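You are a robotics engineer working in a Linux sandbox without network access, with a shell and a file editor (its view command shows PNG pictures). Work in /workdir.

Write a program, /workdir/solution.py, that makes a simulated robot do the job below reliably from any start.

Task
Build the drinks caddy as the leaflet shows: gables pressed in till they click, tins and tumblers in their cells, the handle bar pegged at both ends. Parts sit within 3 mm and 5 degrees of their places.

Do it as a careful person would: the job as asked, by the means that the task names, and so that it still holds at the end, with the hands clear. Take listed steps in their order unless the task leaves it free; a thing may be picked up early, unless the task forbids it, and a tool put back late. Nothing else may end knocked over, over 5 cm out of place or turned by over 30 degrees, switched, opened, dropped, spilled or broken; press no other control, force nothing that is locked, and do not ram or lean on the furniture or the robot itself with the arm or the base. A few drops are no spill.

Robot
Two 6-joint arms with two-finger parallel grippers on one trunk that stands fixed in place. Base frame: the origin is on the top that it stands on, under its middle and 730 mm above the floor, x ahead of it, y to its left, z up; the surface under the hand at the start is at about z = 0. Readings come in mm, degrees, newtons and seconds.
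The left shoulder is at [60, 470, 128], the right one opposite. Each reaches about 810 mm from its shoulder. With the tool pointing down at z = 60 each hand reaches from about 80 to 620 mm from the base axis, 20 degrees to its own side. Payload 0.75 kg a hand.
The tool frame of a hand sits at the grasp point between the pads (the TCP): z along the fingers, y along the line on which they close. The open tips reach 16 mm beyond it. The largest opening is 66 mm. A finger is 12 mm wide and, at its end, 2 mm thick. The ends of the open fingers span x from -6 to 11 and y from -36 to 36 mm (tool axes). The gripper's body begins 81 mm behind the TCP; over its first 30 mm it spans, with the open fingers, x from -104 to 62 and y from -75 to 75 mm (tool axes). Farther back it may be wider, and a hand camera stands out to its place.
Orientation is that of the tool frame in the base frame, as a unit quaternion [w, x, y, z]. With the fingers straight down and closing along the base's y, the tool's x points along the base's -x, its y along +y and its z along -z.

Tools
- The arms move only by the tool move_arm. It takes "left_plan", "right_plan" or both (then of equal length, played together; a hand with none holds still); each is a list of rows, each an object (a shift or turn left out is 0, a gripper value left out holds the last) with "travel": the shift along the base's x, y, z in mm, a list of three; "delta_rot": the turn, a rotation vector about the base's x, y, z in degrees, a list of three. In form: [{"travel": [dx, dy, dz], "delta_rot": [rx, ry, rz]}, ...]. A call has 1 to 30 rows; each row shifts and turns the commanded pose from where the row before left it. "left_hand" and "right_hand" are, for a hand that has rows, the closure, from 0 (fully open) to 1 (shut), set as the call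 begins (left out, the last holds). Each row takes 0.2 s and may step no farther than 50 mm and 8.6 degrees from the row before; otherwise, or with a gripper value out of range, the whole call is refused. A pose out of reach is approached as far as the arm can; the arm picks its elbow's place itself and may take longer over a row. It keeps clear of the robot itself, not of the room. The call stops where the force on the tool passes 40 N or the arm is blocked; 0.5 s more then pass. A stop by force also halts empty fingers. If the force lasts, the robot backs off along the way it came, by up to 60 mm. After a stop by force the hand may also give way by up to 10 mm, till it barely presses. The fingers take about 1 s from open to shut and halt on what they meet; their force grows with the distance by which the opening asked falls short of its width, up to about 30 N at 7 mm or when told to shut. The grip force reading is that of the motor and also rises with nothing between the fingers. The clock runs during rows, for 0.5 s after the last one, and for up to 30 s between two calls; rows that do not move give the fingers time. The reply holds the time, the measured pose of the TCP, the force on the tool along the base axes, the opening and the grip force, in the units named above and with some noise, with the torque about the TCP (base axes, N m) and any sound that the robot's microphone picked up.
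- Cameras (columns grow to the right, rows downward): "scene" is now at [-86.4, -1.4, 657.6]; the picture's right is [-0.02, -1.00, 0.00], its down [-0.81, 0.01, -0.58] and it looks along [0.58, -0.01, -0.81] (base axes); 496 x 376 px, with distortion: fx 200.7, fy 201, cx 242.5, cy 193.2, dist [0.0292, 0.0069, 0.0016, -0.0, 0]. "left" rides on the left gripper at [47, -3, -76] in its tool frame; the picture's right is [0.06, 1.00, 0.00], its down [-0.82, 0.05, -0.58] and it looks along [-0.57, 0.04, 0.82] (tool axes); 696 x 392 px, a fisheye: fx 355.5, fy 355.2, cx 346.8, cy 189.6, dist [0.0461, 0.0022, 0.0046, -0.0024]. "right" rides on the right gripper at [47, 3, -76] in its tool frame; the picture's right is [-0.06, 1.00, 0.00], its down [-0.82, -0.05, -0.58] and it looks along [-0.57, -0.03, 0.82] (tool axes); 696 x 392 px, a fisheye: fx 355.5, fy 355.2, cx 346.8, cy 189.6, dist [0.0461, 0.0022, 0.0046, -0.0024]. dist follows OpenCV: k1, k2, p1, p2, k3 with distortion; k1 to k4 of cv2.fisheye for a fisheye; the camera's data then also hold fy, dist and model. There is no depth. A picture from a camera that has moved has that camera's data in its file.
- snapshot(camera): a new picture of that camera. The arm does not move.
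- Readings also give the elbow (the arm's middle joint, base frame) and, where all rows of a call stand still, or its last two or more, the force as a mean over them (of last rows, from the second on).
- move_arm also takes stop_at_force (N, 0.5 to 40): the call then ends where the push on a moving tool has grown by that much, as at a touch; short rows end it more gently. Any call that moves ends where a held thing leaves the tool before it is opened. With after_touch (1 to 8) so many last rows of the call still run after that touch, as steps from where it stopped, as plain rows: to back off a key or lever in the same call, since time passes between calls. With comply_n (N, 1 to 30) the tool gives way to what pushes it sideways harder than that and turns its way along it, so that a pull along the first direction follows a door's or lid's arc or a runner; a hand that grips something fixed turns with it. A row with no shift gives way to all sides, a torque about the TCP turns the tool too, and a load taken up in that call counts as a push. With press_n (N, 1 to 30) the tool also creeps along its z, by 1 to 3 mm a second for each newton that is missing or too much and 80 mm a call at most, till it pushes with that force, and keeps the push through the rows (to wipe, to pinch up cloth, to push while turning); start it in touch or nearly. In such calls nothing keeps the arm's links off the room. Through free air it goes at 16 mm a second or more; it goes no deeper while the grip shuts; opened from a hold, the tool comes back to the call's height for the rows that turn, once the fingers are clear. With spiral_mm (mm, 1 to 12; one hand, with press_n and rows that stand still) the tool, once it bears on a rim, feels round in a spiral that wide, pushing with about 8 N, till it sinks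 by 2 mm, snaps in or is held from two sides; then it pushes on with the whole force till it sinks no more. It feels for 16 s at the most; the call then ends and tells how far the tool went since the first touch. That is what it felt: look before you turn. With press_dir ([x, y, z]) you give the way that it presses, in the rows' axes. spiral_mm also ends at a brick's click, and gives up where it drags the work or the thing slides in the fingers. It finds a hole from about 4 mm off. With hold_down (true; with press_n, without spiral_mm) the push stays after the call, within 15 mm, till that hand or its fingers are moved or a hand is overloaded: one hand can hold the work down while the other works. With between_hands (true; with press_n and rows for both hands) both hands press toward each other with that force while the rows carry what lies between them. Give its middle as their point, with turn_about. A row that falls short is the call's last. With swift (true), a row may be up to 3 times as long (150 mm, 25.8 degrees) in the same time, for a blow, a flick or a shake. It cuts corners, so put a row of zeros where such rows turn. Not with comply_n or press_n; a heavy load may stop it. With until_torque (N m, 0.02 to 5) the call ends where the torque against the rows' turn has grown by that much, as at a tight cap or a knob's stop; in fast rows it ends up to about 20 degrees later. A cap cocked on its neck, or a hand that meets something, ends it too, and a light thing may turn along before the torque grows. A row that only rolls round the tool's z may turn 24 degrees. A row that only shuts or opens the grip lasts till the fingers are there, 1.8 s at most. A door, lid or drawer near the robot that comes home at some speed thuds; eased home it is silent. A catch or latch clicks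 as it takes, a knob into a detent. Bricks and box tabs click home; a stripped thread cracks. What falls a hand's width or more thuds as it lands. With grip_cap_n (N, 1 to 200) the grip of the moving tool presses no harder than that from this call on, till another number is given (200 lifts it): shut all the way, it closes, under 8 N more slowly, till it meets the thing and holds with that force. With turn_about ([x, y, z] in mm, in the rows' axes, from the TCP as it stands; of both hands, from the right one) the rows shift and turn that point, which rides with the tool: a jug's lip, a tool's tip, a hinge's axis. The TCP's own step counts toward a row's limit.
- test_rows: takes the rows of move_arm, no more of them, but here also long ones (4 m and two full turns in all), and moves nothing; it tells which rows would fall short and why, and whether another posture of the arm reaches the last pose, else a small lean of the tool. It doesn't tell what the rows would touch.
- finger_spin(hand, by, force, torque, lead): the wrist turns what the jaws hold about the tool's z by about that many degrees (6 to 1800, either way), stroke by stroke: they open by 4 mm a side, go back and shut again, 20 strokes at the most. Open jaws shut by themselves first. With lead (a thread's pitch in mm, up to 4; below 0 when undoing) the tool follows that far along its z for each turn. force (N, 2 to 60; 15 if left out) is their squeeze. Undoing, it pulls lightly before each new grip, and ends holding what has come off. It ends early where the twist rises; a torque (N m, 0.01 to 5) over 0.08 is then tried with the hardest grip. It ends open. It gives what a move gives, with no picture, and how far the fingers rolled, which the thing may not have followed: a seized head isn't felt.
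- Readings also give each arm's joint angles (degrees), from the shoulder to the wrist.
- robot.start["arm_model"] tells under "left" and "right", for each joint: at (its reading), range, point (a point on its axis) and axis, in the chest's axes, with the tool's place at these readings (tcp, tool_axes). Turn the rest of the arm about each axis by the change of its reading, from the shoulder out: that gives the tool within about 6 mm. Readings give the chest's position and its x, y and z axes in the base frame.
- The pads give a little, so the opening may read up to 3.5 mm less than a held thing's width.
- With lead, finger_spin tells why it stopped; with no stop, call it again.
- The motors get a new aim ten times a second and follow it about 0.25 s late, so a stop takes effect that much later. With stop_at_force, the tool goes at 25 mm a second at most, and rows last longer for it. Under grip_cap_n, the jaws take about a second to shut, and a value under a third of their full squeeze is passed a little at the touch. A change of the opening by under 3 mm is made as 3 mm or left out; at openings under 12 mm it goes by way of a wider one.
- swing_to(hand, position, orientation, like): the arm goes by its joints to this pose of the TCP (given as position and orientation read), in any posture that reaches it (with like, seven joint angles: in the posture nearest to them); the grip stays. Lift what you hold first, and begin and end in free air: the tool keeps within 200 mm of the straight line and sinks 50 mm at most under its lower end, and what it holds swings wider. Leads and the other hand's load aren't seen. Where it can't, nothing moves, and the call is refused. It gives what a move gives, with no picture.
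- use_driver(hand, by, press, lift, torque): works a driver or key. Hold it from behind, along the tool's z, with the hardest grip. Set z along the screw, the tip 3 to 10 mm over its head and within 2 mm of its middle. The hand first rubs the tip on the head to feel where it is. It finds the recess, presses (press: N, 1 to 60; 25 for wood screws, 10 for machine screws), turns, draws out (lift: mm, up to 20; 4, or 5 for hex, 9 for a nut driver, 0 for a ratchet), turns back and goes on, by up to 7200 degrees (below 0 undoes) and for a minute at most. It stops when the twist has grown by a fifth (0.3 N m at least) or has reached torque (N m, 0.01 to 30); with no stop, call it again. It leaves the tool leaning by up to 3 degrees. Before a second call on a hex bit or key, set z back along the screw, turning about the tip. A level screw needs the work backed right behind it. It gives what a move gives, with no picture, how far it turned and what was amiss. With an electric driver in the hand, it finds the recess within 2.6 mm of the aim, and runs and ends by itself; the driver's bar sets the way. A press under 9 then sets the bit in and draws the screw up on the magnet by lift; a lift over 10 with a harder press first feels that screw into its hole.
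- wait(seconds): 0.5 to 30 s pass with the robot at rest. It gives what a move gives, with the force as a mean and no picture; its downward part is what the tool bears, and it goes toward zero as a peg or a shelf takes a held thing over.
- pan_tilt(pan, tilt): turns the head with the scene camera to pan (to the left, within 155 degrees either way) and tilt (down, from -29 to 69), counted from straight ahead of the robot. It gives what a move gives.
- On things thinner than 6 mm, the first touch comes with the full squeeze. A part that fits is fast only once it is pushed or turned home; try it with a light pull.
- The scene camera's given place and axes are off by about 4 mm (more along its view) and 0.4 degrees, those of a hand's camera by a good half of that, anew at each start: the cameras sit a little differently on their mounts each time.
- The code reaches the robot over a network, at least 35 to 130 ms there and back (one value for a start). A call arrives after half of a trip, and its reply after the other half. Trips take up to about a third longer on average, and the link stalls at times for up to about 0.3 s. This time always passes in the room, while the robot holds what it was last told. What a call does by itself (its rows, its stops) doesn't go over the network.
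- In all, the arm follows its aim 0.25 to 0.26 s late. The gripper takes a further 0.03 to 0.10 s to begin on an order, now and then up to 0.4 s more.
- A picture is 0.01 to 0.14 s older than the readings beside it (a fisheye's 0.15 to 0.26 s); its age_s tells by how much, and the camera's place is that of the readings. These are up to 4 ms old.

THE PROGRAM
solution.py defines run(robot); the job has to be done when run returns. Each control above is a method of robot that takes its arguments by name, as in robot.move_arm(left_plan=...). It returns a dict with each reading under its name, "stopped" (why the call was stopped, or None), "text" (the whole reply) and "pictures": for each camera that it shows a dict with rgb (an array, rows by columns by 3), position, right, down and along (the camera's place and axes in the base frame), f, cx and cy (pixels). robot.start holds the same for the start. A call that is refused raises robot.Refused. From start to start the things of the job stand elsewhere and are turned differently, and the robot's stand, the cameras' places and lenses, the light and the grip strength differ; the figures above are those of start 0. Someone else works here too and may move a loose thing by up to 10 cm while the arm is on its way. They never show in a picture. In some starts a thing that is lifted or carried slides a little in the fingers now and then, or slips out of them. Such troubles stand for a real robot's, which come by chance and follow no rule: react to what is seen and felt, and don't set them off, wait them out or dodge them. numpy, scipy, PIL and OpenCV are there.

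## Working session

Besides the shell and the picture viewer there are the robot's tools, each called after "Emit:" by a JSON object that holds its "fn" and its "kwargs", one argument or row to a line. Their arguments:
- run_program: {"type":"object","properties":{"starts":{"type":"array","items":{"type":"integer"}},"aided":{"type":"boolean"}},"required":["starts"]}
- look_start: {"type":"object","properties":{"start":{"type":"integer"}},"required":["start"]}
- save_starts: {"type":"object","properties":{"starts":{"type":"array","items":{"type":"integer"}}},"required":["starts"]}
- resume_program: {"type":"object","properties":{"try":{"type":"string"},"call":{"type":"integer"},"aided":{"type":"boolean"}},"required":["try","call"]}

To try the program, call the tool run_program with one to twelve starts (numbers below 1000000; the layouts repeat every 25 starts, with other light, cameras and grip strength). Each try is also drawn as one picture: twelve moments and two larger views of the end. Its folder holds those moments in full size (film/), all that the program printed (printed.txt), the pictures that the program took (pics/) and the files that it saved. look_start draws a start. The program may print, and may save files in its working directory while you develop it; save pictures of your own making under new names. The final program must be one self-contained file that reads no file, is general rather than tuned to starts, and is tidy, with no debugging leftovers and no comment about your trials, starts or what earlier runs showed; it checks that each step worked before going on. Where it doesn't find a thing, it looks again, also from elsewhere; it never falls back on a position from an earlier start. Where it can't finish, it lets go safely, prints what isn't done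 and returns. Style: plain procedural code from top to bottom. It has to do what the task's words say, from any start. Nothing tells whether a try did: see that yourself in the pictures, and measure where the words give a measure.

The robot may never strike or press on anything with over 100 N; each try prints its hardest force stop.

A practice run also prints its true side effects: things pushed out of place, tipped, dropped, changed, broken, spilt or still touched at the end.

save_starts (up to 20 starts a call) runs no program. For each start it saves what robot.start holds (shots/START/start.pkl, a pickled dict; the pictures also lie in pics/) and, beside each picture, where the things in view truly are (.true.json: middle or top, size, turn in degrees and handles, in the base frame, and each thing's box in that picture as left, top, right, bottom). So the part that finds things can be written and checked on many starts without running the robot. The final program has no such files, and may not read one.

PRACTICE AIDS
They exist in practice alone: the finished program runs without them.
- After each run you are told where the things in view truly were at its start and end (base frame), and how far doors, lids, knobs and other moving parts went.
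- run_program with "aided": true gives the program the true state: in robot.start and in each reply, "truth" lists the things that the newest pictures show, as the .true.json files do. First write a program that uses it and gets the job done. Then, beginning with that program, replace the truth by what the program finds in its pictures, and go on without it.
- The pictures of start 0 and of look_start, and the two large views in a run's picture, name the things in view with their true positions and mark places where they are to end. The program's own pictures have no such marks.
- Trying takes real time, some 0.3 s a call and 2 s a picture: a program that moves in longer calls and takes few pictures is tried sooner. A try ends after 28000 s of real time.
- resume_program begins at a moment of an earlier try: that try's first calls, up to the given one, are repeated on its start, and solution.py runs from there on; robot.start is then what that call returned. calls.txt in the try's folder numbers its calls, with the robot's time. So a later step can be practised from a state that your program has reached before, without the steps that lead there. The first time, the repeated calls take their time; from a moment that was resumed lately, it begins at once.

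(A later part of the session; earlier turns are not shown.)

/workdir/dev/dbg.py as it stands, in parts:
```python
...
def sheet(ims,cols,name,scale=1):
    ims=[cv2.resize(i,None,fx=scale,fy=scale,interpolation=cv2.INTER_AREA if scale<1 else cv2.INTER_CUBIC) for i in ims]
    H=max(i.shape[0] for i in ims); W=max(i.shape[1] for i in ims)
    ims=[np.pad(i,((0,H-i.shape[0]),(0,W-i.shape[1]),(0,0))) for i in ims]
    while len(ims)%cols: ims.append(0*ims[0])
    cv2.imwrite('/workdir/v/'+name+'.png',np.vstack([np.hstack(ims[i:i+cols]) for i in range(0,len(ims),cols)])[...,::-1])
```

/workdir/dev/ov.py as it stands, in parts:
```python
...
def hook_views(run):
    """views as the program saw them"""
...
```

```bash
cd /workdir && cat src/d_motion.py src/e_looking.py src/h_job.py
```

```text
# ---------------------------------------------------------------- moving
#
# Each joint rests somewhere in a band round its command: it trails by its friction and hangs by its
# share of the weight. The commands lead by that much, and a Kalman filter learns the amounts:
# sag (6), friction (6) and the error of the book-kept command (6).

SAG = np.array([0.0, 0.65, 0.15, 0.0, 0.3, 0.0])
FRICTION = np.array([0.22, 0.95, 0.6, 0.2, 0.28, 0.2])
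LAG_SPREAD = np.r_[0.03, 0.3, 0.2, 0.05, 0.15, 0.03, 0.06, 0.25, 0.15, 0.06, 0.08, 0.06, 1.5, 1.5, 2, 0.1, 0.1, 0.1]
FULL_OPENING = 66.0


def new_arm(hand, reading):
    q = read_joints(hand, reading)
    start = forward(hand, q)
    level = start[:3, :3] @ turn(turn_vector(start[:3, :3].T @ DOWN).clip(-1, 1))
    return Record(hand=hand, q=q, command=pose(start[:3, 3] + 4 * UP, level), side=np.zeros(6),
                  lag=np.r_[SAG, FRICTION, np.zeros(6)], lag_cov=np.diag(LAG_SPREAD ** 2),
                  base=np.eye(4), offsets=np.zeros(6), mount=np.eye(4),
                  camera=inverse(start) @ given_pose(reading["pictures"][hand]),
                  opening=reading[hand + "_grip_width"], force=np.zeros(3), holds=None, grip=None)


def tool(arm, q=None):
    """Where the tool truly is, or would be at other joint readings."""
    return arm.base @ forward(arm.hand, (arm.q if q is None else q) + arm.offsets)


def joints_for(arm, T, spare=0.0):
    """The joint readings for a true pose; None unless it lies within reach with that many degrees to spare."""
    q = solve_joints(arm.hand, inverse(arm.base) @ T)
    if q is None:
        return None
    q = q - arm.offsets
    return q if (q > JOINT_LOW + spare).all() and (q < JOINT_HIGH - spare).all() else None


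def arm_bodies(arm):
    joints = chain(arm.hand, arm.q)[1]
    links = [link_body(joints[0] * [1, 1, 0], joints[0], 75), link_body(joints[0], joints[2], 50),
             link_body(joints[2], joints[3], 50)]
    return gripper_bodies(tool(arm), arm.opening) + links


def carry(arm):
    if arm.holds:
        arm.holds.T = tool(arm) @ inverse(arm.grip)


def take_reading(job, reading):
    for arm in job.arms.values():
        arm.q = read_joints(arm.hand, reading)
        arm.opening = reading[arm.hand + "_grip_width"]
        arm.force = np.array(reading[arm.hand + "_force"])
        carry(arm)
    return reading


def weight_share(q):
    """How the weight's lever on each joint compares with that at a middling reach."""
    lever = 0.55 * math.sin(math.radians(q[1] + 11)) + 0.45 * math.sin(math.radians(q[1] + q[2]))
    return np.array([1, max(lever, 0.3) / 0.75, 1, 1, 1, 1])


def command_for(arm, q, side):
    """The command under which the joints come to rest at q, when they get there from that side."""
    lead = (side * arm.lag[6:12] - arm.lag[:6]) * weight_share(q)
    return moved(forward(arm.hand, q + lead), -arm.lag[12:])


def learn_lag(arm, sliding, noise):
    """Updates the lag model from the joints that were sliding when the arm came to rest."""
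    aimed = solve_joints(arm.hand, moved(arm.command, arm.lag[12:]))
    if aimed is None:
        return
    share = weight_share(arm.q)
    arm.lag_cov += np.diag((0.12 * LAG_SPREAD) ** 2)
    H = np.hstack([np.diag(share), -np.diag(share * arm.side), np.linalg.inv(jacobian(arm.hand, arm.q))])
    miss = wrap(arm.q - aimed) - H[:, :12] @ arm.lag[:12]
    spread = np.where(sliding, noise * np.array([1, 1.5, 1.5, 1, 1, 1]), 3 * FRICTION)
    gain = arm.lag_cov @ H.T @ np.linalg.inv(H @ arm.lag_cov @ H.T + np.diag(spread ** 2))
    arm.lag = arm.lag + gain @ miss
    arm.lag[6:12] = arm.lag[6:12].clip(0.3 * FRICTION, 2.5 * FRICTION)
    arm.lag_cov = arm.lag_cov - gain @ H @ arm.lag_cov


def send(job, arm, commands, still=0, **options):
    """Plays a list of commanded poses; returns the last reading."""
    rows, last = [], arm.command
    for command in commands:
        step = gap(last, command)
        count = int(max(norm(step[:3]) / 49, norm(step[3:]) / 8.5)) + 1
        rows += [step / count] * count
        last = command
    rows += [np.zeros(6)] * still
    for batch in np.array_split(rows, math.ceil(len(rows) / 30)):
        plan = [{"travel": row[:3].tolist(), "delta_rot": row[3:].tolist()} for row in batch]
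        reading = take_reading(job, job.robot.move_arm(**{arm.hand + "_plan": plan}, **options))
        for row in batch:
            arm.command = moved(arm.command, row)
        if reading["stopped"] or "press_n" in options:
            lose_command(arm)
            break
    return reading


def lose_command(arm):
    """After a stop, the command lies about where the tool is."""
    arm.command = forward(arm.hand, arm.q)
    arm.lag[12:] = 0
    arm.lag_cov[12:, :] = arm.lag_cov[:, 12:] = 0
    arm.lag_cov[12:, 12:] = np.diag([6, 6, 8, 1, 1, 1.0]) ** 2


def eased(size):
    """The shares of a way at which rows end, easing in and out; at full speed it would take size rows."""
    count = math.ceil(size) + (2 if size > 1 else 0)
    speeds = np.minimum(1, np.minimum(np.arange(1, count + 1) / 2, np.arange(count, 0, -1) ** 2 / 6))
    return np.cumsum(speeds) / speeds.sum()


def line(arm, A, B, pace):
    """Joint angles, a row apart, on the straight way from A to B."""
    step = gap(A, B)
    size = max(norm(step[:3]) / pace, norm(step[3:]) / min(7.5, pace / 3), 0.1)
    path = [joints_for(arm, moved(A, step * share)) for share in eased(size)]
    if any(q is None for q in path):
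        raise Trouble(f"a pose is out of the {arm.hand} arm's reach")
    return path


def sweep(hand, a, b, pace):
    """Joint angles, a row apart, on the even way from one posture to another."""
    spots = np.array([forward(hand, a + (b - a) * share)[:3, 3] for share in np.linspace(0, 1, 5)])
    length = np.linalg.norm(np.diff(spots, axis=0), axis=1).sum()
    turned = max(np.abs(b - a).max(), norm(gap(forward(hand, a), forward(hand, b))[3:]))
    return [a + (b - a) * share for share in eased(max(length / pace, turned / 7.5, 0.1))]


def follow(job, arm, path, still=1, free=True, **options):
    """Leads the arm through joint angles. With free, it touches nothing and the lag is learnt."""
    commands, before, start = [], arm.q, arm.q
    for q in path:
        change = q - before
        sliding = np.abs(change) > 0.025
        arm.side = np.where(sliding, np.sign(change), arm.side)
        commands.append(command_for(arm, q, arm.side))
        before = q
    reading = send(job, arm, commands, still, **options)
    if free and still and not reading["stopped"]:
        learn_lag(arm, sliding & (np.abs(arm.q - start) > 0.08), 0.05 + 0.03 * min(3, np.abs(change).max()))
    return reading


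def go(job, arm, target, pace=30, **options):
    return follow(job, arm, line(arm, tool(arm), target, pace), **options)


def settle(job, arm, target, within=0.5, tries=4):
    """Goes to a pose in free air and corrects till the tool is there."""
    for _ in range(tries):
        miss = gap(tool(arm), target)
        if norm(miss[:3]) < within and norm(miss[3:]) < within * 0.7:
            return True
        if go(job, arm, target, pace=20, still=2)["stopped"]:
            return False
    return norm(gap(tool(arm), target)[:3]) < 2 * within


def closure(arm, width):
    return {arm.hand + "_hand": min(1.0, max(0.0, 1 - width / FULL_OPENING))}


def set_opening(job, arm, width, **options):
    return send(job, arm, [], 1, **closure(arm, width), **options)


# ---------------------------------------------------------------- keeping clear

POST = make_shape("dark", [round_piece((60, 0), (60, 30), sides=8), box(-130, 40, -40, 40, 30, 700)], 0)
PALM_POINTS = np.vstack([PALM.marks[PALM.marks[:, 2] > -150],
                         list(itertools.product((-18, 0, 18), range(-64, 65, 16), [-68]))])
LINK_SPOTS = np.linspace(0, 1, 7)[:, None]
WALL_WAYS = np.array([[1, 0], [0, 1], [0, -1]])
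CELL, CORNER = 10.0, np.array([-250.0, -900.0])


def hand_points(opening, held=None, grip=None):
    """Points on a hand, and on what it holds, in the tool's frame."""
    points = [apply(finger.T, finger.shape.marks) for finger in gripper_bodies(np.eye(4), opening)[:2]] + [PALM_POINTS]
    if held:
        points.append(apply(inverse(grip), held.shape.marks[::3]))
    return np.vstack(points)


def obstacles(job, arm, but=()):
    return ([body for body in job.bodies if body.T is not None and body is not arm.holds and not among(body, but)]
            + arm_bodies(job.arms[OTHER[arm.hand]]) + [new_body("post", np.eye(4), POST)])


def room_for(job, points, radii, bodies, enough):
    """The least distance, up to enough, from some balls to the table, walls, strange things and those bodies."""
    cells = ((points[:, :2] - CORNER) / CELL).round().astype(int).clip(0, np.array(job.heights.shape) - 1)
    room = min(enough, (points[:, 2] - radii - job.heights[cells[:, 0], cells[:, 1]]).min(),
               ((job.walls - points[:, :2] @ WALL_WAYS.T).min(1) - radii).min())
    for body in bodies:
        corners = apply(body.T, body.shape.corners)
        slack = (radii + enough)[:, None]
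        near = np.flatnonzero(((points > corners.min(0) - slack) & (points < corners.max(0) + slack)).all(1))
        if len(near):
            wary = 12 if body.shape.colour == "dark" else 0
            depth = depth_in(body.shape, apply(inverse(body.T), points[near]))
            room = min(room, (depth - radii[near]).min() - wary)
    return room


def clearance(job, arm, path, points, bodies, enough=30.0):
    """The least room that an arm has on a path, with those points in its tool's frame."""
    balls, radii = [], []
    for q in path:
        T, joints, _ = chain(arm.hand, q + arm.offsets)
        bend = joints[0] + rz(q[0]) @ ry(q[1]) @ (ELBOW[2] * UP)
        limbs = np.vstack([joints[2] + LINK_SPOTS * (joints[3] - joints[2]), apply(T, [0, 0, -160]), bend])
        balls += [apply(T, points), limbs]
        radii += [np.zeros(len(points)), np.r_[np.full(len(limbs) - 1, 42.0), 25]]
    balls, radii = apply(arm.base, np.vstack(balls)), np.concatenate(radii)
    gripper = balls[radii == 0] - SHOULDER[arm.hand]
    own_base = np.maximum(np.hypot(gripper[:, 0], gripper[:, 1]) - 80, gripper[:, 2] - 50).min()
    return min(own_base, room_for(job, balls, radii, bodies, enough))


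def raised(arm, q, level):
    """The posture with the tool lifted to a level, and drawn in if it has to be."""
    T = tool(arm, q)
    inward = unit((SHOULDER[arm.hand] - T[:3, 3]) * [1, 1, 0])
    for pull in range(0, 200, 25):
        lifted = joints_for(arm, shifted(T, max(0, level - T[2, 3]) * UP + pull * inward), 3)
        if lifted is not None and np.abs(lifted - q).max() < 90:
            return lifted
    return q


def route(job, arm, goal, margin):
    """Joint angles, a row apart, on a free way to a posture."""
    hand, start, bodies = arm.hand, arm.q, obstacles(job, arm)
    points = hand_points(arm.opening, arm.holds, arm.grip)
    at_ends = [min(margin, clearance(job, arm, [q], points, bodies)) for q in (start, goal)]
    levels = (0, 150, 190, 230, 270, 310, 360)
    random = np.random.default_rng(2)
    plans = [[raised(arm, start, level), raised(arm, goal, level)] for level in levels]
    for _ in range(40):
        middle = ((start + goal) / 2 + random.normal(size=6) * [20, 15, 15, 10, 10, 30]).clip(JOINT_LOW + 8, JOINT_HIGH - 8)
        plans.append([raised(arm, q, random.choice(levels[1:])) for q in (start, middle, goal)])
    for plan in plans:
        stops = [start] + plan + [goal]
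        legs = [(a, b) for a, b in zip(stops, stops[1:]) if np.abs(b - a).max() > 0.01] or [(start, goal)]
        path = np.array([q for a, b in legs for q in sweep(hand, a, b, 18)])
        spots = np.array([forward(hand, q)[:3, 3] for q in path])
        leaving, arriving = (np.linalg.norm(spots - spots[end], axis=1) < 70 for end in (0, -1))
        stretches = ((~leaving & ~arriving, margin), (leaving & ~arriving, at_ends[0] - 1),
                     (arriving & ~leaving, at_ends[1] - 1), (leaving & arriving, min(at_ends) - 1))
        if all(clearance(job, arm, path[part], points, bodies, margin) >= need for part, need in stretches if part.any()):
            return [q for a, b in legs for q in sweep(hand, a, b, 34 if arm.holds else 44)]
    raise Trouble(f"the {hand} arm finds no free way")


def travel(job, arm, target, **options):
    """Takes the tool to a pose by a free way."""
    goal = joints_for(arm, target)
    if goal is None:
        raise Trouble(f"a pose is out of the {arm.hand} arm's reach")
    if follow(job, arm, route(job, arm, goal, job.margin), **options)["stopped"]:
        raise Trouble(f"the {arm.hand} arm was stopped on its way")


def park(job, arm):
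    """Takes an arm out of the way, and out of the head camera's view of the work."""
    side = np.sign(SHOULDER[arm.hand][1])
    home = pose([290, side * 420, 330], rz(-side * 10) @ ry(-15) @ DOWN)
    if norm(gap(tool(arm), home)[:3]) > 30:
        travel(job, arm, home)


# ---------------------------------------------------------------- looking

def placed_bodies(job):
    return [body for body in job.bodies if body.T is not None]


def group_of(job, base):
    """A body with all that stands on or in it."""
    return [base] + [body for body in job.bodies if body.base is base]


def camera_pose(arm, q=None):
    return tool(arm, q) @ arm.camera @ arm.mount


def look(job, camera):
    """Takes a picture, balanced so that the table has its usual colour."""
    picture = job.robot.snapshot(camera=camera)["pictures"][camera]
    screens = []
    if camera == "scene":
        T = job.head_error @ given_pose(picture)
    else:
        arm = job.arms[camera]
        arm.q = solve_joints(camera, given_pose(picture) @ inverse(arm.camera))
        T = camera_pose(arm)
        carry(arm)
    for arm in job.arms.values():
        parts = arm_bodies(arm)
        screens += parts[:2] if arm.hand == camera else parts
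    view = new_view(camera, picture, T, screens)
    gains = table_gains(view, placed_bodies(job))
    if gains is not None:
        job.gains[camera].append(gains)
    if job.gains[camera]:
        view.rgb *= np.median(job.gains[camera][-9:], axis=0)
    return view


def viewpoint(arm, target, azimuth, dip, distance):
    """The tool's pose from which its camera sees a point between the open fingers."""
    R = rz(azimuth) @ ry(dip - 65) @ DOWN
    eye = target - distance * R @ ry(-25) @ UP
    return pose(eye - R @ arm.camera[:3, 3], R)


def viewpoints(job, arm, target, dips, distances, azimuths=range(0, 360, 20)):
    """The viewpoints that an arm reaches."""
    found = []
    for azimuth, dip, distance in itertools.product(azimuths, dips, distances):
        T = viewpoint(arm, target, azimuth, dip, distance)
        q = joints_for(arm, T, 8)
        if q is not None:
            found.append(Record(T=T, q=q, azimuth=azimuth, dip=dip, distance=distance))
    return found


def first_free(job, arm, choices, cost):
    """The cheapest of some viewpoints at which the arm has room."""
    points, bodies = hand_points(FULL_OPENING), obstacles(job, arm)
    for choice in sorted(choices, key=cost):
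        if clearance(job, arm, [choice.q], points, bodies) >= job.margin:
            return choice
    return None


def look_from(job, arm, T):
    travel(job, arm, T, **closure(arm, FULL_OPENING))
    return look(job, arm.hand)


def effort(arm, q):
    return np.abs(q - arm.q).max()


# ---------------------------------------------------------------- calibrating
#
# The motors read each joint with a constant error, and each arm's base and camera sit a little off
# their given places. All this follows from pictures of the caddy's floor and of the fingertips, taken
# in very different postures.

CALIBRATION_SPREAD = np.array([[1.2, 0.6, 0.6, 2.5, 2, 2.5], [3, 3, 2, 0.3, 0.3, 0.01], [1.5, 1.5, 1.5, 0.2, 0.2, 0.2]])


def sight_floor(job, arm, view, rough):
    """Measures the hand camera's pose against the floor; None if the floor does not show well."""
    floor = job.floor
    if rough:
        reach = np.array([170, 170, 0])
        found = hunt([view], [new_body("floor", pose(12 * UP))], floor.T[:3, 3] - reach, floor.T[:3, 3] + reach)
        if not found:
            return None
        seen = min((found[0][0] @ pose(12 * UP, rz(half)) for half in (0, 180)), key=lambda T: norm(gap(T, floor.T)[3:]))
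        if norm(gap(seen, floor.T)[3:]) < 12:
            view.T = floor.T @ inverse(seen) @ view.T
            for screen in view.screens:
                screen.T = floor.T @ inverse(seen) @ screen.T
    error = freedom([8, 8, 8, 3, 3, 3], views=[view], frame=floor.T)
    result = fit([view], [floor], placed_bodies(job), [error], (20, 8, 3, 3))
    if support(result, floor) < 0.55:
        return None
    cov = np.linalg.inv(result.information) * np.outer(error.spread, error.spread)
    cov += np.diag([0.2, 0.2, 0.2, 0.05, 0.05, 0.05]) ** 2
    return Record(hand=arm.hand, q=arm.q, T=inverse(floor.T) @ view.T, whiten=np.linalg.inv(np.linalg.cholesky(cov)))


def solve_calibration(job, sights):
    start = job.floor.T

    def residuals(x):
        for arm, (offsets, base, mount) in zip(job.arms.values(), x[:36].reshape(2, 3, 6) * CALIBRATION_SPREAD):
            shoulder = pose(SHOULDER[arm.hand])
            arm.offsets, arm.base, arm.mount = offsets, shoulder @ twist(base) @ inverse(shoulder), twist(mount)
        job.floor.T = start @ pose([10 * x[36], 10 * x[37], 0], rz(3 * x[38]))
        rows = [x]
        for sight in sights:
            arm = job.arms[sight.hand]
            seen = arm.camera @ arm.mount if sight.q is None else inverse(job.floor.T) @ camera_pose(arm, sight.q)
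            rows.append(sight.whiten @ gap(np.eye(4), seen @ inverse(sight.T)))
        return np.concatenate(rows)

    job.calibration = least_squares(residuals, np.r_[job.calibration[:36], 0, 0, 0], loss="soft_l1", f_scale=3,
                                    ftol=1e-4, max_nfev=12).x
    residuals(job.calibration)


def calibrate(job):
    sights = []
    for arm in job.arms.values():
        choices = viewpoints(job, arm, job.floor.T[:3, 3], (35, 50, 65, 80), (240, 300, 360))
        visited, taken = [], 0
        while taken < 7 and len(visited) < 12:
            def cost(choice):
                if not visited:
                    return effort(arm, choice.q) + 3 * abs(choice.dip - 60)
                novelty = min(norm((choice.q - q) * [2, 1, 1, 1, 1, 0.5]) for q in visited)
                return 0.25 * effort(arm, choice.q) - novelty
            choice = first_free(job, arm, choices, cost)
            if choice is None:
                break
            visited.append(choice.q)
            travel(job, arm, choice.T, still=2)
            sight = sight_floor(job, arm, look(job, arm.hand), rough=taken < 3)
            if sight:
                sights.append(sight)
                taken += 1
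                solve_calibration(job, sights)
        if taken < 4:
            raise Trouble(f"the {arm.hand} camera does not see the caddy's floor")
        park(job, arm)


# ---------------------------------------------------------------- the job

def new_job(robot):
    job = Record(robot=robot, arms={hand: new_arm(hand, robot.start) for hand in HANDS}, bodies=[], margin=30.0,
                 gains={camera: [] for camera in HANDS + ("scene",)}, head_error=np.eye(4),
                 calibration=np.zeros(39), heights=np.zeros((110, 180)), walls=np.array([700.0, 570, 900]))

    def add(kind, base=None, seat=None):
        job.bodies.append(Record(kind=kind, shape=SHAPES[kind], T=None, base=base, seat=seat, done=False))
        return job.bodies[-1]

    job.floor = add("floor")
    job.racks = [add("plate rack"), add("rail rack")]
    for kind, y in zip(("divider", "divider", "gable", "gable"), PLATE_SLOTS):
        add(kind, job.racks[0], pose([0, y, 21]))
    for kind, y in zip(("middle rail", "side rail", "side rail"), RAIL_SLOTS):
        add(kind, job.racks[1], pose([0, y, 10]))
    for kind in ("bar", "orange tin", "lemon tin", "berry tin", "tumbler", "tumbler", "tumbler", "peg", "peg"):
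        add(kind)
    return job
```

```bash
cd /workdir && cat dev/build.py dev/hook.py dev/dbg.py dev/ov.py dev/x1.py; cat tab.py
```

```text
import sys; sys.path.insert(0,'/workdir/dev')
from dbg import source
s=source()
if len(sys.argv)>1:
    s="import os\nos.environ['OMP_NUM_THREADS']=os.environ['OPENBLAS_NUM_THREADS']='1'\n"+s+'\n\n'+open('/workdir/dev/hook.py').read()+'\n'.join(open(f).read() for f in sys.argv[1:] if f!='-')
open('/workdir/solution.py','w').write(s); compile(s,'s','exec')
import sys; sys.path.insert(0,'/workdir/dev')
import dbg,time,traceback,pickle
cv2.setNumThreads(1)
DBG=Record(n=0,job=None,t=0)
def P(*a):
    with open('log.txt','a') as f: print('[%d %.0f]'%(DBG.job.robot.n,DBG.t),*a,file=f)
def show(view,res,scale=2,gain=1.15):
    im=cv2.resize((view.rgb*gain).clip(0,255).astype(np.uint8),None,fx=scale,fy=scale,interpolation=cv2.INTER_CUBIC)
    for m in res.marks:
        if m.view is view:
            for u,h in zip(project(view,m.points),m.hits):
                cv2.circle(im,tuple(int(c) for c in np.round(((u+.5)*scale-.5)*16)),14,(0,255,255) if h else (255,0,255),-1,cv2.LINE_AA,4)
    return im[::-1,::-1].copy() if view.fisheye else im
_fit=fit
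def fit(views,bodies,scene,freedoms,*a,**k):
    r=_fit(views,bodies,scene,freedoms,*a,**k); DBG.n+=1
    who=sys._getframe(1).f_code.co_name; os.makedirs('fits',exist_ok=True)
    for i,v in enumerate(views): cv2.imwrite('fits/%03d_%d_%s.jpg'%(DBG.n,i,who),show(v,r)[...,::-1],[cv2.IMWRITE_JPEG_QUALITY,88])
    P('fit',DBG.n,who,' '.join('%s %.2f'%(b.kind,support(r,b)) for b in bodies),'maxerr %.1f'%np.abs(r.errors).max())
    return r
_take=take_reading
def take_reading(job,r):
    DBG.t=r['t']
    if r['stopped']: P('STOP',r['stopped'][:150])
    if r.get('sound'): P('SOUND',r['sound'])
    return _take(job,r)
_look=look
def look(job,camera):
    v=_look(job,camera)
    job.robot.note(T=v.T,screens=[(b.kind,b.T) for b in v.screens],qs={h:a.q+a.offsets for h,a in job.arms.items()},bases={h:a.base for h,a in job.arms.items()},op={h:a.opening for h,a in job.arms.items()},gain=np.median(job.gains[camera][-9:],axis=0),bodies=[(b.kind,b.T) for b in job.bodies],who=sys._getframe(1).f_code.co_name)
    return v
_new_job=new_job
def new_job(robot):
    DBG.job=_new_job(dbg.Log(robot)); return DBG.job
import pickle,time,sys,os
import numpy as np, cv2
np.set_printoptions(suppress=True,linewidth=200,precision=2)
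class Log:
    def __init__(s,robot):
        s.r=robot; s.f=open('log.pkl','wb'); s.start=robot.start; s.Refused=robot.Refused; s.n=0
        s.put('start',{},robot.start)
    def put(s,n,k,r):
        r=dict(r); r['pictures']={c:dict(p,rgb=cv2.imencode('.png',p['rgb'],[cv2.IMWRITE_PNG_COMPRESSION,1])[1]) for c,p in r.get('pictures',{}).items()}
        pickle.dump((n,k,r),s.f); s.f.flush()
    def note(s,**k): s.put('note',k,{})
    def __getattr__(s,n):
        def f(**k):
            r=getattr(s.r,n)(**k); s.put(n,k,r); s.n+=1
            return r
        return f
def load(run):
    f=open(f'{run}/log.pkl','rb'); out=[]
    while True:
        try: n,k,r=pickle.load(f)
        except (EOFError,pickle.UnpicklingError): return out
        for p in r['pictures'].values(): p['rgb']=cv2.imdecode(p['rgb'],1)
        out.append((n,k,r))
def source(parts=None):
    d='/workdir/src/'
    return ''.join(open(d+f).read() for f in sorted(os.listdir(d)) if f.endswith('.py') and (parts is None or f[0] in parts))
def sheet(ims,cols,name,scale=1):
    ims=[cv2.resize(i,None,fx=scale,fy=scale,interpolation=cv2.INTER_AREA if scale<1 else cv2.INTER_CUBIC) for i in ims]
    H=max(i.shape[0] for i in ims); W=max(i.shape[1] for i in ims)
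    ims=[np.pad(i,((0,H-i.shape[0]),(0,W-i.shape[1]),(0,0))) for i in ims]
    while len(ims)%cols: ims.append(0*ims[0])
    cv2.imwrite('/workdir/v/'+name+'.png',np.vstack([np.hstack(ims[i:i+cols]) for i in range(0,len(ims),cols)])[...,::-1])
import sys; sys.path.insert(0,'/workdir/dev')
from dbg import *
exec(source())
def draw(view,bodies,scale=2,col=(0,255,255)):
    im=cv2.resize(view.rgb.clip(0,255).astype(np.uint8),None,fx=scale,fy=scale,interpolation=cv2.INTER_CUBIC)
    eye=view.T[:3,3]
    for b in bodies:
        s=b.shape; p=apply(b.T,s.marks); r=unit(p-eye); f1=((s.one@b.T[:3,:3].T)*r).sum(1)<0; f2=((s.two@b.T[:3,:3].T)*r).sum(1)<0
        ok=np.where((s.one*s.two).sum(1)>.9,f1!=f2,f1|f2)
        d=cast(bodies,eye,r)[0]; ok&=d>np.linalg.norm(p-eye,axis=1)-1
        for u in project(view,p[ok]):
            if abs(u).max()<3000: cv2.circle(im,tuple(int(c) for c in np.round(((u+.5)*scale-.5)*16)),14,col,-1,cv2.LINE_AA,4)
    return im[::-1,::-1].copy() if view.fisheye else im
import json
KIND={'caddy floor':'floor','handle bar':'bar','handle peg':'peg','orange powder tin':'orange tin','lemon powder tin':'lemon tin','berry powder tin':'berry tin','steel tumbler':'tumbler'}
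def from_truth(things,racks=True):
    out=[]; seen=set()
    for t in things:
        k=KIND.get(t['name'],t['name']); c=np.array(t['centre'],float)
        if k not in SHAPES or (k,tuple(c)) in seen: continue
        seen.add((k,tuple(c)))
        R=rz(t['yaw']+(90 if k in('divider','gable') else 0)); s=SHAPES[k]
        b=new_body(k,pose(c-R@((s.low+s.high)/2),R)); b.tilt=t['tilt']; out.append(b)
    if racks:
        m=[b for b in out if b.kind=='middle rail']; sr=[b for b in out if b.kind=='side rail']
        if m and sr:
            T=m[0].T.copy(); T[2,3]=0
            if apply(inverse(T),sr[0].T[:3,3])[1]>0: T=T@pose(R=rz(180))
            out.append(new_body('rail rack',T))
        d=sorted([b for b in out if b.kind=='divider'],key=lambda b:b.T[1,3])
        if len(d)==2:
            T=d[0].T.copy(); T[2,3]=0
            if T[1,1]<0: T=T@pose(R=rz(180))
            out.append(new_body('plate rack',T@pose([0,67.5,0])))
    return out
def shot(s):
    S=pickle.load(open(f'/workdir/shots/{s}/start.pkl','rb')); th=[]
    for c in ['scene','left','right']: th+=json.load(open(f'/workdir/shots/{s}/pics/000_{c}.true.json'))['things']
    return S,from_truth(th)
SHOTS=list(range(30))+list(range(50,55))+list(range(75,80))
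def show(view,res,scale=2,gain=1.3):
    im=cv2.resize((view.rgb*gain).clip(0,255).astype(np.uint8),None,fx=scale,fy=scale,interpolation=cv2.INTER_CUBIC)
    for m in res.marks:
        if m.view is view:
            for u,h in zip(project(view,m.points),m.hits):
                cv2.circle(im,tuple(int(c) for c in np.round(((u+.5)*scale-.5)*16)),14,(0,255,255) if h else (255,0,255),-1,cv2.LINE_AA,4)
    return im[::-1,::-1].copy() if view.fisheye else im
CAL={'left':([0.73,-0.07,-0.14,-1.58,0.9,0.03],[-0.39,-1.07,0.51,-0.34,0.1,0.08]),'right':([-0.69,-0.21,0.12,1.51,-0.07,-2.66],[-1.1,0.49,-0.14,-0.3,0.04,0.04])}
def log_views(run,cal=CAL):
    L=load(run); out=[]; tag=''
    for n,k,r in L:
        if n=='note': tag=k.get('tag','')
        if 'left_position' in r: last=r
        if n=='snapshot':
            h=k['camera']; P=r['pictures'][h]; Ts={g:forward(g,read_joints(g,last)+cal[g][0]) for g in HANDS}; scr=[]
            for g in HANDS: scr+=gripper_bodies(Ts[g],last[g+'_grip_width'])[:2 if g==h else 3]
            T=given_pose(P) if h=='scene' else Ts[h]@inverse(forward(h,read_joints(h,last)))@given_pose(P)@twist(np.array(cal[h][1]))
            v=new_view(h,P,T,scr); v.tag=tag; v.tools=Ts; out.append(v)
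    return out
def hook_views(run):
    """views as the program saw them"""
    L=load(run); out=[]
    for i,(n,k,r) in enumerate(L):
        if n=='note' and 'screens' in k:
            h,P=list(L[i-1][2]['pictures'].items())[0]; scr=[]
            for g in HANDS: scr+=arm_bodies(Record(hand=g,q=k['qs'][g],offsets=0,base=k.get('bases',{}).get(g,np.eye(4)),opening=k['op'][g]))[:2 if g==h else 9]
            v=new_view(h,P,k['T'],scr); v.raw=P; v.rgb=v.rgb*(k['gain'] if np.ndim(k['gain']) else 1); v.k=k; v.who=k['who']; v.call=sum(1 for x in L[1:i] if x[0]!='note'); out.append(v)
    return out
def top_view(v,z=0,res=3,xr=(-250,850),yr=(-800,900)):
    x,y=np.meshgrid(np.arange(xr[1],xr[0],-res),np.arange(yr[1],yr[0],-res),indexing='ij'); u=project(v,np.stack([x,y,0*x+z],-1))
    im=(sample(v.rgb,u)*in_picture(v,u)[...,None]).clip(0,255).astype(np.uint8)
    for a in range(-200,xr[1],100): im[int((xr[1]-a)/res),::3]=255
    for a in range(-700,yr[1],100): im[::3 if a else 1,int((yr[1]-a)/res)]=255
    return im
def run(robot):
    job=new_job(robot); t0=time.process_time()
    for a in job.arms.values(): park(job,a)
    v=look(job,'scene'); job.floor.seat=pose([0,0,12])
    for base in [job.floor]+job.racks:
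        g=group_of(job,base); parts=[new_body(b.kind,b.seat if b.seat is not None else np.eye(4)) for b in g[::-1]]
        F=hunt([v],parts,[60,-470,0],[680,720,170 if base is job.racks[0] else 12 if base is job.floor else 60],placed_bodies(job))
        for b,p in zip(g[::-1],parts): b.T=F[0][0]@p.T
    for b in job.bodies:
        if b.kind in LIDS: b.T=hunt([v],[new_body('lid',np.eye(4),LIDS[b.kind])],[60,-300,64],[680,720,88],placed_bodies(job))[0][0]
    calibrate(job); job.margin=15
    for h,a in job.arms.items(): P(h,a.offsets,gap(np.eye(4),a.mount),a.lag)
    P('floor',job.floor.T[:3,3],heading(job.floor.T[:3,0]),time.process_time()-t0)
    v=look(job,'scene')
    for a in job.arms.values():
        for i in range(7):
            cs=viewpoints(job,a,job.floor.T[:3,3],(30,45,60,75,90),(200,240,300)); rng=np.random.default_rng(i)
            c=first_free(job,a,cs,lambda c:rng.random()); travel(job,a,c.T,still=2); look(job,a.hand)
        for w in (45,25,10,66): set_opening(job,a,w); look(job,a.hand)
        park(job,a)
    for h,ts in (('left',[job.racks[0].T[:3,3]+[170,0,50],job.racks[0].T[:3,3]+[0,0,50]]),('right',[job.racks[1].T[:3,3]+[200,0,50],job.racks[1].T[:3,3]+[70,0,30]])):
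        a=job.arms[h]
        for t in ts:
            seen=[]
            for i in range(2):
                c=first_free(job,a,viewpoints(job,a,t,(50,65,80),(260,320)),lambda c:effort(a,c.q)*.2+abs(c.dip-65)-sum(min(90,abs(wrap(c.azimuth-z))) for z in seen))
                if c: seen.append(c.azimuth); look_from(job,a,c.T)
        park(job,a)
    P('cpu',time.process_time()-t0)
import json,glob,sys,pickle
for s in list(range(30))+[50,51,75]:
    T={}
    for c in ['scene','left','right']:
        for t in json.load(open(f'shots/{s}/pics/000_{c}.true.json'))['things']:
            T[(t['name'],tuple(t['centre']))]=t
    def f(n,z=False):
        return ' '.join('(%d,%d%s|%d%s)'%(t['centre'][0],t['centre'][1],',%d'%t['centre'][2] if z else '',t['yaw'],' T%d'%t['tilt'] if t['tilt'] else '') for k,t in sorted(T.items()) if k[0]==n)
    print(s,'F',f('caddy floor'),'G',f('gable'),'M',f('middle rail'),'P',f('handle peg',1),'B',f('handle bar'))
```

```bash
cd /workdir && git add -A src dev tab.py >/dev/null 2>&1; git commit -qm "wip context 2" 2>&1 | tail -1; python tab.py | cut -c1-230; ls runs; cat dev/tips.py; ls runs/009_start9
```

```text
bash: line 60: git: command not found
0 F (196,36|177) G (156,330|-99) M (245,-211|-92) P (270,-195,18|-3 T90) (315,-269,26|-180) B (425,-28|-117)
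1 F (256,7|-158) G (246,326|-102) M (216,-260|-92) P (265,-292,40|88) (381,-292,26|34) B (452,-31|-99)
2 F (283,25|-92) G (338,403|-96) M (292,-236|-93) P (340,-268,40|87) (372,-210,26|-68) B (407,47|-89)
3 F (261,191|-124) G (272,550|-67) M (243,-73|-79) P (310,-116,40|-130 T3) (395,-49,26|154) B (457,204|102)
4 F (259,29|92) G (262,369|-109) M (259,-217|-69) P (261,-150,18|9 T90) (289,-206,40|167 T5) B (415,70|-70)
5 F (263,2|1) G (128,329|-66) M (299,-272|-97) P (305,-403,26|176) (352,-249,40|83) B (418,-42|-95)
6 F (232,62|-164) G (272,416|-95) M (206,-187|-58) P (261,-213,40|9 T3) (261,-128,26|-9) B (436,51|-96)
7 F (194,34|171) G (237,348|-115) M (274,-274|-95) P (308,-206,18|170 T90) (329,-334,40|-66 T3) B (460,6|-76)
8 F (242,28|-12) G (229,318|-89) M (209,-242|-89) P (260,-271,40|91) (282,-208,26|36) B (403,16|-89)
9 F (218,201|40) G (251,521|-88 T3) M (220,-83|-88) P (253,-27,18|155 T90) (323,-189,26|180) B (403,199|-95)
10 F (261,24|-84) G (224,328|-116) M (279,-279|-92) P (329,-310,40|88) (351,-245,26|164) B (445,-12|-66)
11 F (178,-13|-103) G (242,306|-115) M (285,-286|-55 T4) P (310,-232,40|125) (311,-284,33|66 T33) B (410,18|-139)
12 F (317,87|-1) G (265,398|-88) M (188,-164|-92) P (240,-78,18|89 T90) (393,-231,26|157) B (488,68|94)
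13 F (235,75|-107) G (309,418|-106) M (215,-197|-77) P (236,-170,18|-169 T90) (269,-128,18|-136 T90) B (434,72|97)
14 F (239,158|-177) G (268,423|-94) M (209,-182|-85) P (231,-117,18|180 T90) (245,-223,40|-1 T5) B (404,68|-96)
15 F (224,24|-4) G (284,332|-110) M (238,-242|-74) P (278,-199,40|106) (295,-257,40|106) B (485,25|-86)
16 F (231,72|178) G (260,370|-95) M (204,-170|-96) P (245,-228,40|7 T3) (271,-175,40|173 T3) B (422,115|-97)
17 F (222,101|139) G (256,415|-85) M (237,-210|-89) P (305,-149,18|96 T114) (324,-214,27|-78 T53) B (459,119|-80)
18 F (285,-4|-105) G (148,334|-82) M (300,-304|-79) P (361,-225,26|-160) (410,-381,26|9) B (466,-4|71)
19 F (223,91|-117) G (282,439|-113) M (241,-218|-64) P (299,-223,40|116) (375,-21,26|157) B (429,72|-99)
20 F (222,67|96) G (259,381|-74) M (208,-230|-58) P (266,-229,40|122) (330,-129,26|-30) B (475,58|82)
21 F (247,-10|-97) G (185,347|-65) M (297,-281|-84) P (327,-255,40|-146 T3) (359,-215,13|86 T102) B (470,10|-106)
22 F (284,-22|-83) G (240,285|-79) M (257,-274|-80 T5) P (287,-312,33|83 T34) (303,-236,40|100) B (423,15|-94)
23 F (271,31|-74) G (249,354|-91) M (228,-264|-106) P (303,-262,26|71) (389,-280,26|-70) B (453,49|-80)
24 F (260,-1|-10) G (207,301|-81) M (304,-261|-82) P (338,-277,39|-162 T6) (349,-224,40|98) B (464,14|-90)
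25 F (196,36|177) G (156,330|-99) M (245,-211|-92) P (270,-195,18|-3 T90) (315,-269,26|-180) B (425,-28|-117)
26 F (256,7|-158) G (246,326|-102) M (216,-260|-92) P (265,-292,40|88) (381,-292,26|34) B (452,-31|-99)
27 F (283,25|-92) G (338,403|-96) M (292,-236|-93) P (340,-268,40|87) (372,-210,26|-68) B (407,47|-89)
28 F (261,191|-124) G (272,550|-67) M (243,-73|-79) P (310,-116,40|-130 T3) (395,-49,26|154) B (457,204|102)
29 F (259,29|92) G (262,369|-109) M (259,-217|-69) P (261,-150,18|9 T90) (289,-206,40|167 T5) B (415,70|-70)
50 F (196,36|177) G (156,330|-99) M (245,-211|-92) P (270,-195,18|-3 T90) (315,-269,26|-180) B (425,-28|-117)
51 F (256,7|-158) G (246,326|-102) M (216,-260|-92) P (265,-292,40|88) (381,-292,26|34) B (452,-31|-99)
75 F (196,36|177) G (156,330|-99) M (245,-211|-92) P (270,-195,18|-3 T90) (315,-269,26|-180) B (425,-28|-117)
002_start1
004_start0
005_start2
005_start4
006_start2
007_start2
008_start2
008_start3
009_start0
009_start11
009_start13
009_start17
009_start21
009_start9
exec(open('/workdir/dev/ov.py').read().replace("source('abcd')","source()"))
out=[]
for run in sys.argv[1:]:
    L=load(run); job=new_job(Record(start=L[0][2])); V=hook_views(run); k=V[-1].k
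    for b,(kind,T) in zip(job.bodies,k['bodies']): b.T=T
    sights=[]; tv={h:[] for h in HANDS}
    for v in V[1:]:
        if v.camera=='scene': continue
        a=job.arms[v.camera]; a.q=solve_joints(a.hand,given_pose(v.raw)@inverse(a.camera))
        tv[a.hand].append((v.k['op'][a.hand],v.raw,v.rgb.clip(0,255).astype(np.uint8)))
        if v.k['op'][a.hand]>60 and len(tv[a.hand])<=14:
            s=sight_floor(job,a,v,False)
            if s: sights.append(s)
    solve_calibration(job,sights)
    print(run,len(sights),job.floor.T[:2,3],[t['centre'] for t in json.load(open('shots/%s/pics/000_scene.true.json'%run.split('start')[1]))['things'][:1]])
    for h,a in job.arms.items():
        print(h,a.offsets,gap(np.eye(4),a.mount)); out.append((run,h,a.camera@a.mount,tv[h][8:18]))
pickle.dump(out,open('/tmp/tips.pkl','wb'))
calls.txt
film
film.png
fits
log.pkl
log.txt
pics
printed.txt
solution.py
```

View /workdir/start0/pics/000_scene.png

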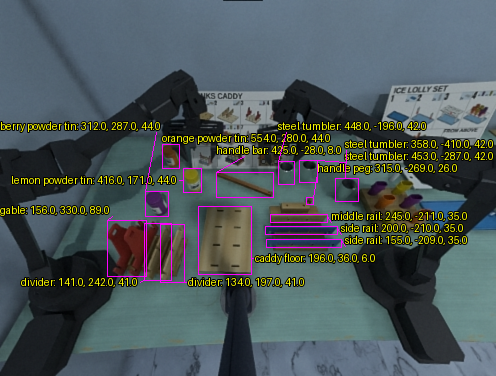

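```bash
cd /workdir && ls -lt v | head -60; ls runs/009_start13/pics | head -80; cat runs/009_start13/printed.txt | head -30; cat shots/0/pics/000_scene.true.json | head -c 2500
```

```text
total 6000
-rw-r--r-- 1 agent agent 1712105 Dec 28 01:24 a.png
-rw-r--r-- 1 agent agent 3286701 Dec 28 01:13 b.png
-rw-r--r-- 1 agent agent 1139131 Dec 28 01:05 c.png
000_left.json
000_left.png
000_right.json
000_right.png
000_scene.json
000_scene.png
004_scene.json
004_scene.png
007_left.json
007_left.png
010_left.json
010_left.png
014_left.json
014_left.png
016_left.json
016_left.png
019_left.json
019_left.png
021_left.json
021_left.png
024_left.json
024_left.png
028_right.json
028_right.png
031_right.json
031_right.png
034_right.json
034_right.png
036_right.json
036_right.png
039_right.json
039_right.png
041_right.json
041_right.png
044_right.json
044_right.png
047_scene.json
047_scene.png
049_left.json
049_left.png
052_left.json
052_left.png
054_left.json
054_left.png
057_left.json
057_left.png
060_left.json
060_left.png
063_left.json
063_left.png
065_left.json
065_left.png
067_left.json
067_left.png
069_left.json
069_left.png
072_left.json
072_left.png
074_left.json
074_left.png
078_right.json
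078_right.png
081_right.json
081_right.png
083_right.json
083_right.png
086_right.json
086_right.png
088_right.json
088_right.png
090_right.json
090_right.png
093_right.json
093_right.png
095_right.json
095_right.png
097_right.json
097_right.png
099_right.json
099_right.png
{"time_s": 0.0, "things": [{"name": "caddy floor", "centre": [196.0, 36.0, 6.0], "size": [234.0, 166.0, 12.0], "yaw": 177.0, "tilt": 0, "foot_top_z": [0.0, 12.0], "box": [198, 206, 251, 274]}, {"name": "divider", "centre": [141.0, 242.0, 41.0], "size": [6.0, 162.0, 61.0], "yaw": -99.0, "tilt": 0, "foot_top_z": [10.0, 71.0], "box": [144, 223, 171, 280]}, {"name": "side rail", "centre": [155.0, -209.0, 35.0], "size": [230.0, 6.0, 50.0], "yaw": -92.0, "tilt": 0, "foot_top_z": [10.0, 60.0], "box": [266, 239, 341, 247]}, {"name": "handle peg", "centre": [270.0, -195.0, 18.0], "size": [16.0, 16.0, 52.0], "yaw": -3.0, "tilt": 90, "foot_top_z": [8.0, 27.0]}, {"name": "divider", "centre": [134.0, 197.0, 41.0], "size": [6.0, 162.0, 61.0], "yaw": -99.0, "tilt": 0, "foot_top_z": [10.0, 71.0], "box": [160, 224, 184, 282]}, {"name": "side rail", "centre": [200.0, -210.0, 35.0], "size": [230.0, 6.0, 50.0], "yaw": -92.0, "tilt": 0, "foot_top_z": [10.0, 60.0], "box": [265, 226, 337, 234]}, {"name": "handle peg", "centre": [315.0, -269.0, 26.0], "size": [16.0, 16.0, 52.0], "yaw": -180.0, "tilt": 0, "foot_top_z": [0.0, 52.0], "box": [306, 197, 313, 204]}, {"name": "middle rail", "centre": [245.0, -211.0, 35.0], "size": [190.0, 6.0, 50.0], "yaw": -92.0, "tilt": 0, "foot_top_z": [10.0, 60.0], "box": [270, 214, 327, 222]}, {"name": "handle bar", "centre": [425.0, -28.0, 8.0], "size": [252.0, 16.0, 16.0], "yaw": -117.0, "tilt": 0, "foot_top_z": [0.0, 16.0], "box": [216, 172, 273, 197]}, {"name": "orange powder tin", "centre":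 [554.0, 280.0, 44.0], "size": [53.0, 53.0, 88.0], "yaw": -34.0, "tilt": 0, "foot_top_z": [0.0, 88.0], "box": [162, 144, 179, 168]}, {"name": "steel tumbler", "centre": [448.0, -196.0, 42.0], "size": [54.0, 53.0, 84.0], "yaw": -24.0, "tilt": 0, "foot_top_z": [0.0, 84.0], "box": [278, 161, 294, 184]}, {"name": "lemon powder tin", "centre": [416.0, 171.0, 44.0], "size": [53.0, 53.0, 88.0], "yaw": -154.0, "tilt": 0, "foot_top_z": [0.0, 88.0], "box": [183, 168, 201, 192]}, {"name": "steel tumbler", "centre": [453.0, -287.0, 42.0], "size": [54.0, 53.0, 84.0], "yaw": 87.0, "tilt": 0, "foot_top_z": [0.0, 84.0], "box": [299, 160, 317, 182]}, {"name": "berry powder tin", "centre": [312.0, 287.0, 44.0], "size": [53.0, 53.0, 88.0], "yaw": -35.0, "tilt": 0, "foot_top_z": [0.0, 88.0], "box": [145, 191, 168, 216]}, {"name": "steel tumbler", "centre": [358.0, -410.0, 42.0], "size": [54.0, 53.0, 84.0], "yaw": 135.0, "tilt": 0, "foot_top_z": [0.0, 84.0], "box": [335, 178, 35
```

```bash
cd /workdir && export OMP_NUM_THREADS=1 OPENBLAS_NUM_THREADS=1 && cat > /tmp/a.py <<'E'
exec(open('/workdir/dev/ov.py').read())
V=hook_views('runs/009_start13')
print([(i,v.camera,v.who) for i,v in enumerate(V)])
sel=[v for v in V if v.who=='look_from']
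sheet([v.rgb.clip(0,255).astype(np.uint8)[::-1,::-1] for v in sel],2,'a',1)
E
python /tmp/a.py
```

```text
[(0, 'scene', 'run'), (1, 'left', 'sight_floor'), (2, 'left', 'sight_floor'), (3, 'left', 'sight_floor'), (4, 'left', 'sight_floor'), (5, 'left', 'sight_floor'), (6, 'left', 'sight_floor'), (7, 'left', 'sight_floor'), (8, 'right', 'sight_floor'), (9, 'right', 'sight_floor'), (10, 'right', 'sight_floor'), (11, 'right', 'sight_floor'), (12, 'right', 'sight_floor'), (13, 'right', 'sight_floor'), (14, 'right', 'sight_floor'), (15, 'scene', 'run'), (16, 'left', 'run'), (17, 'left', 'run'), (18, 'left', 'run'), (19, 'left', 'run'), (20, 'left', 'run'), (21, 'left', 'run'), (22, 'left', 'run'), (23, 'left', 'run'), (24, 'left', 'run'), (25, 'left', 'run'), (26, 'left', 'run'), (27, 'right', 'run'), (28, 'right', 'run'), (29, 'right', 'run'), (30, 'right', 'run'), (31, 'right', 'run'), (32, 'right', 'run'), (33, 'right', 'run'), (34, 'right', 'run'), (35, 'right', 'run'), (36, 'right', 'run'), (37, 'right', 'run'), (38, 'left', 'look_from'), (39, 'left', 'look_from'), (40, 'left', 'look_from'), (41, 'left', 'look_from'), (42, 'right', 'look_from'), (43, 'right', 'look_from'), (44, 'right', 'look_from'), (45, 'right', 'look_from')]
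```

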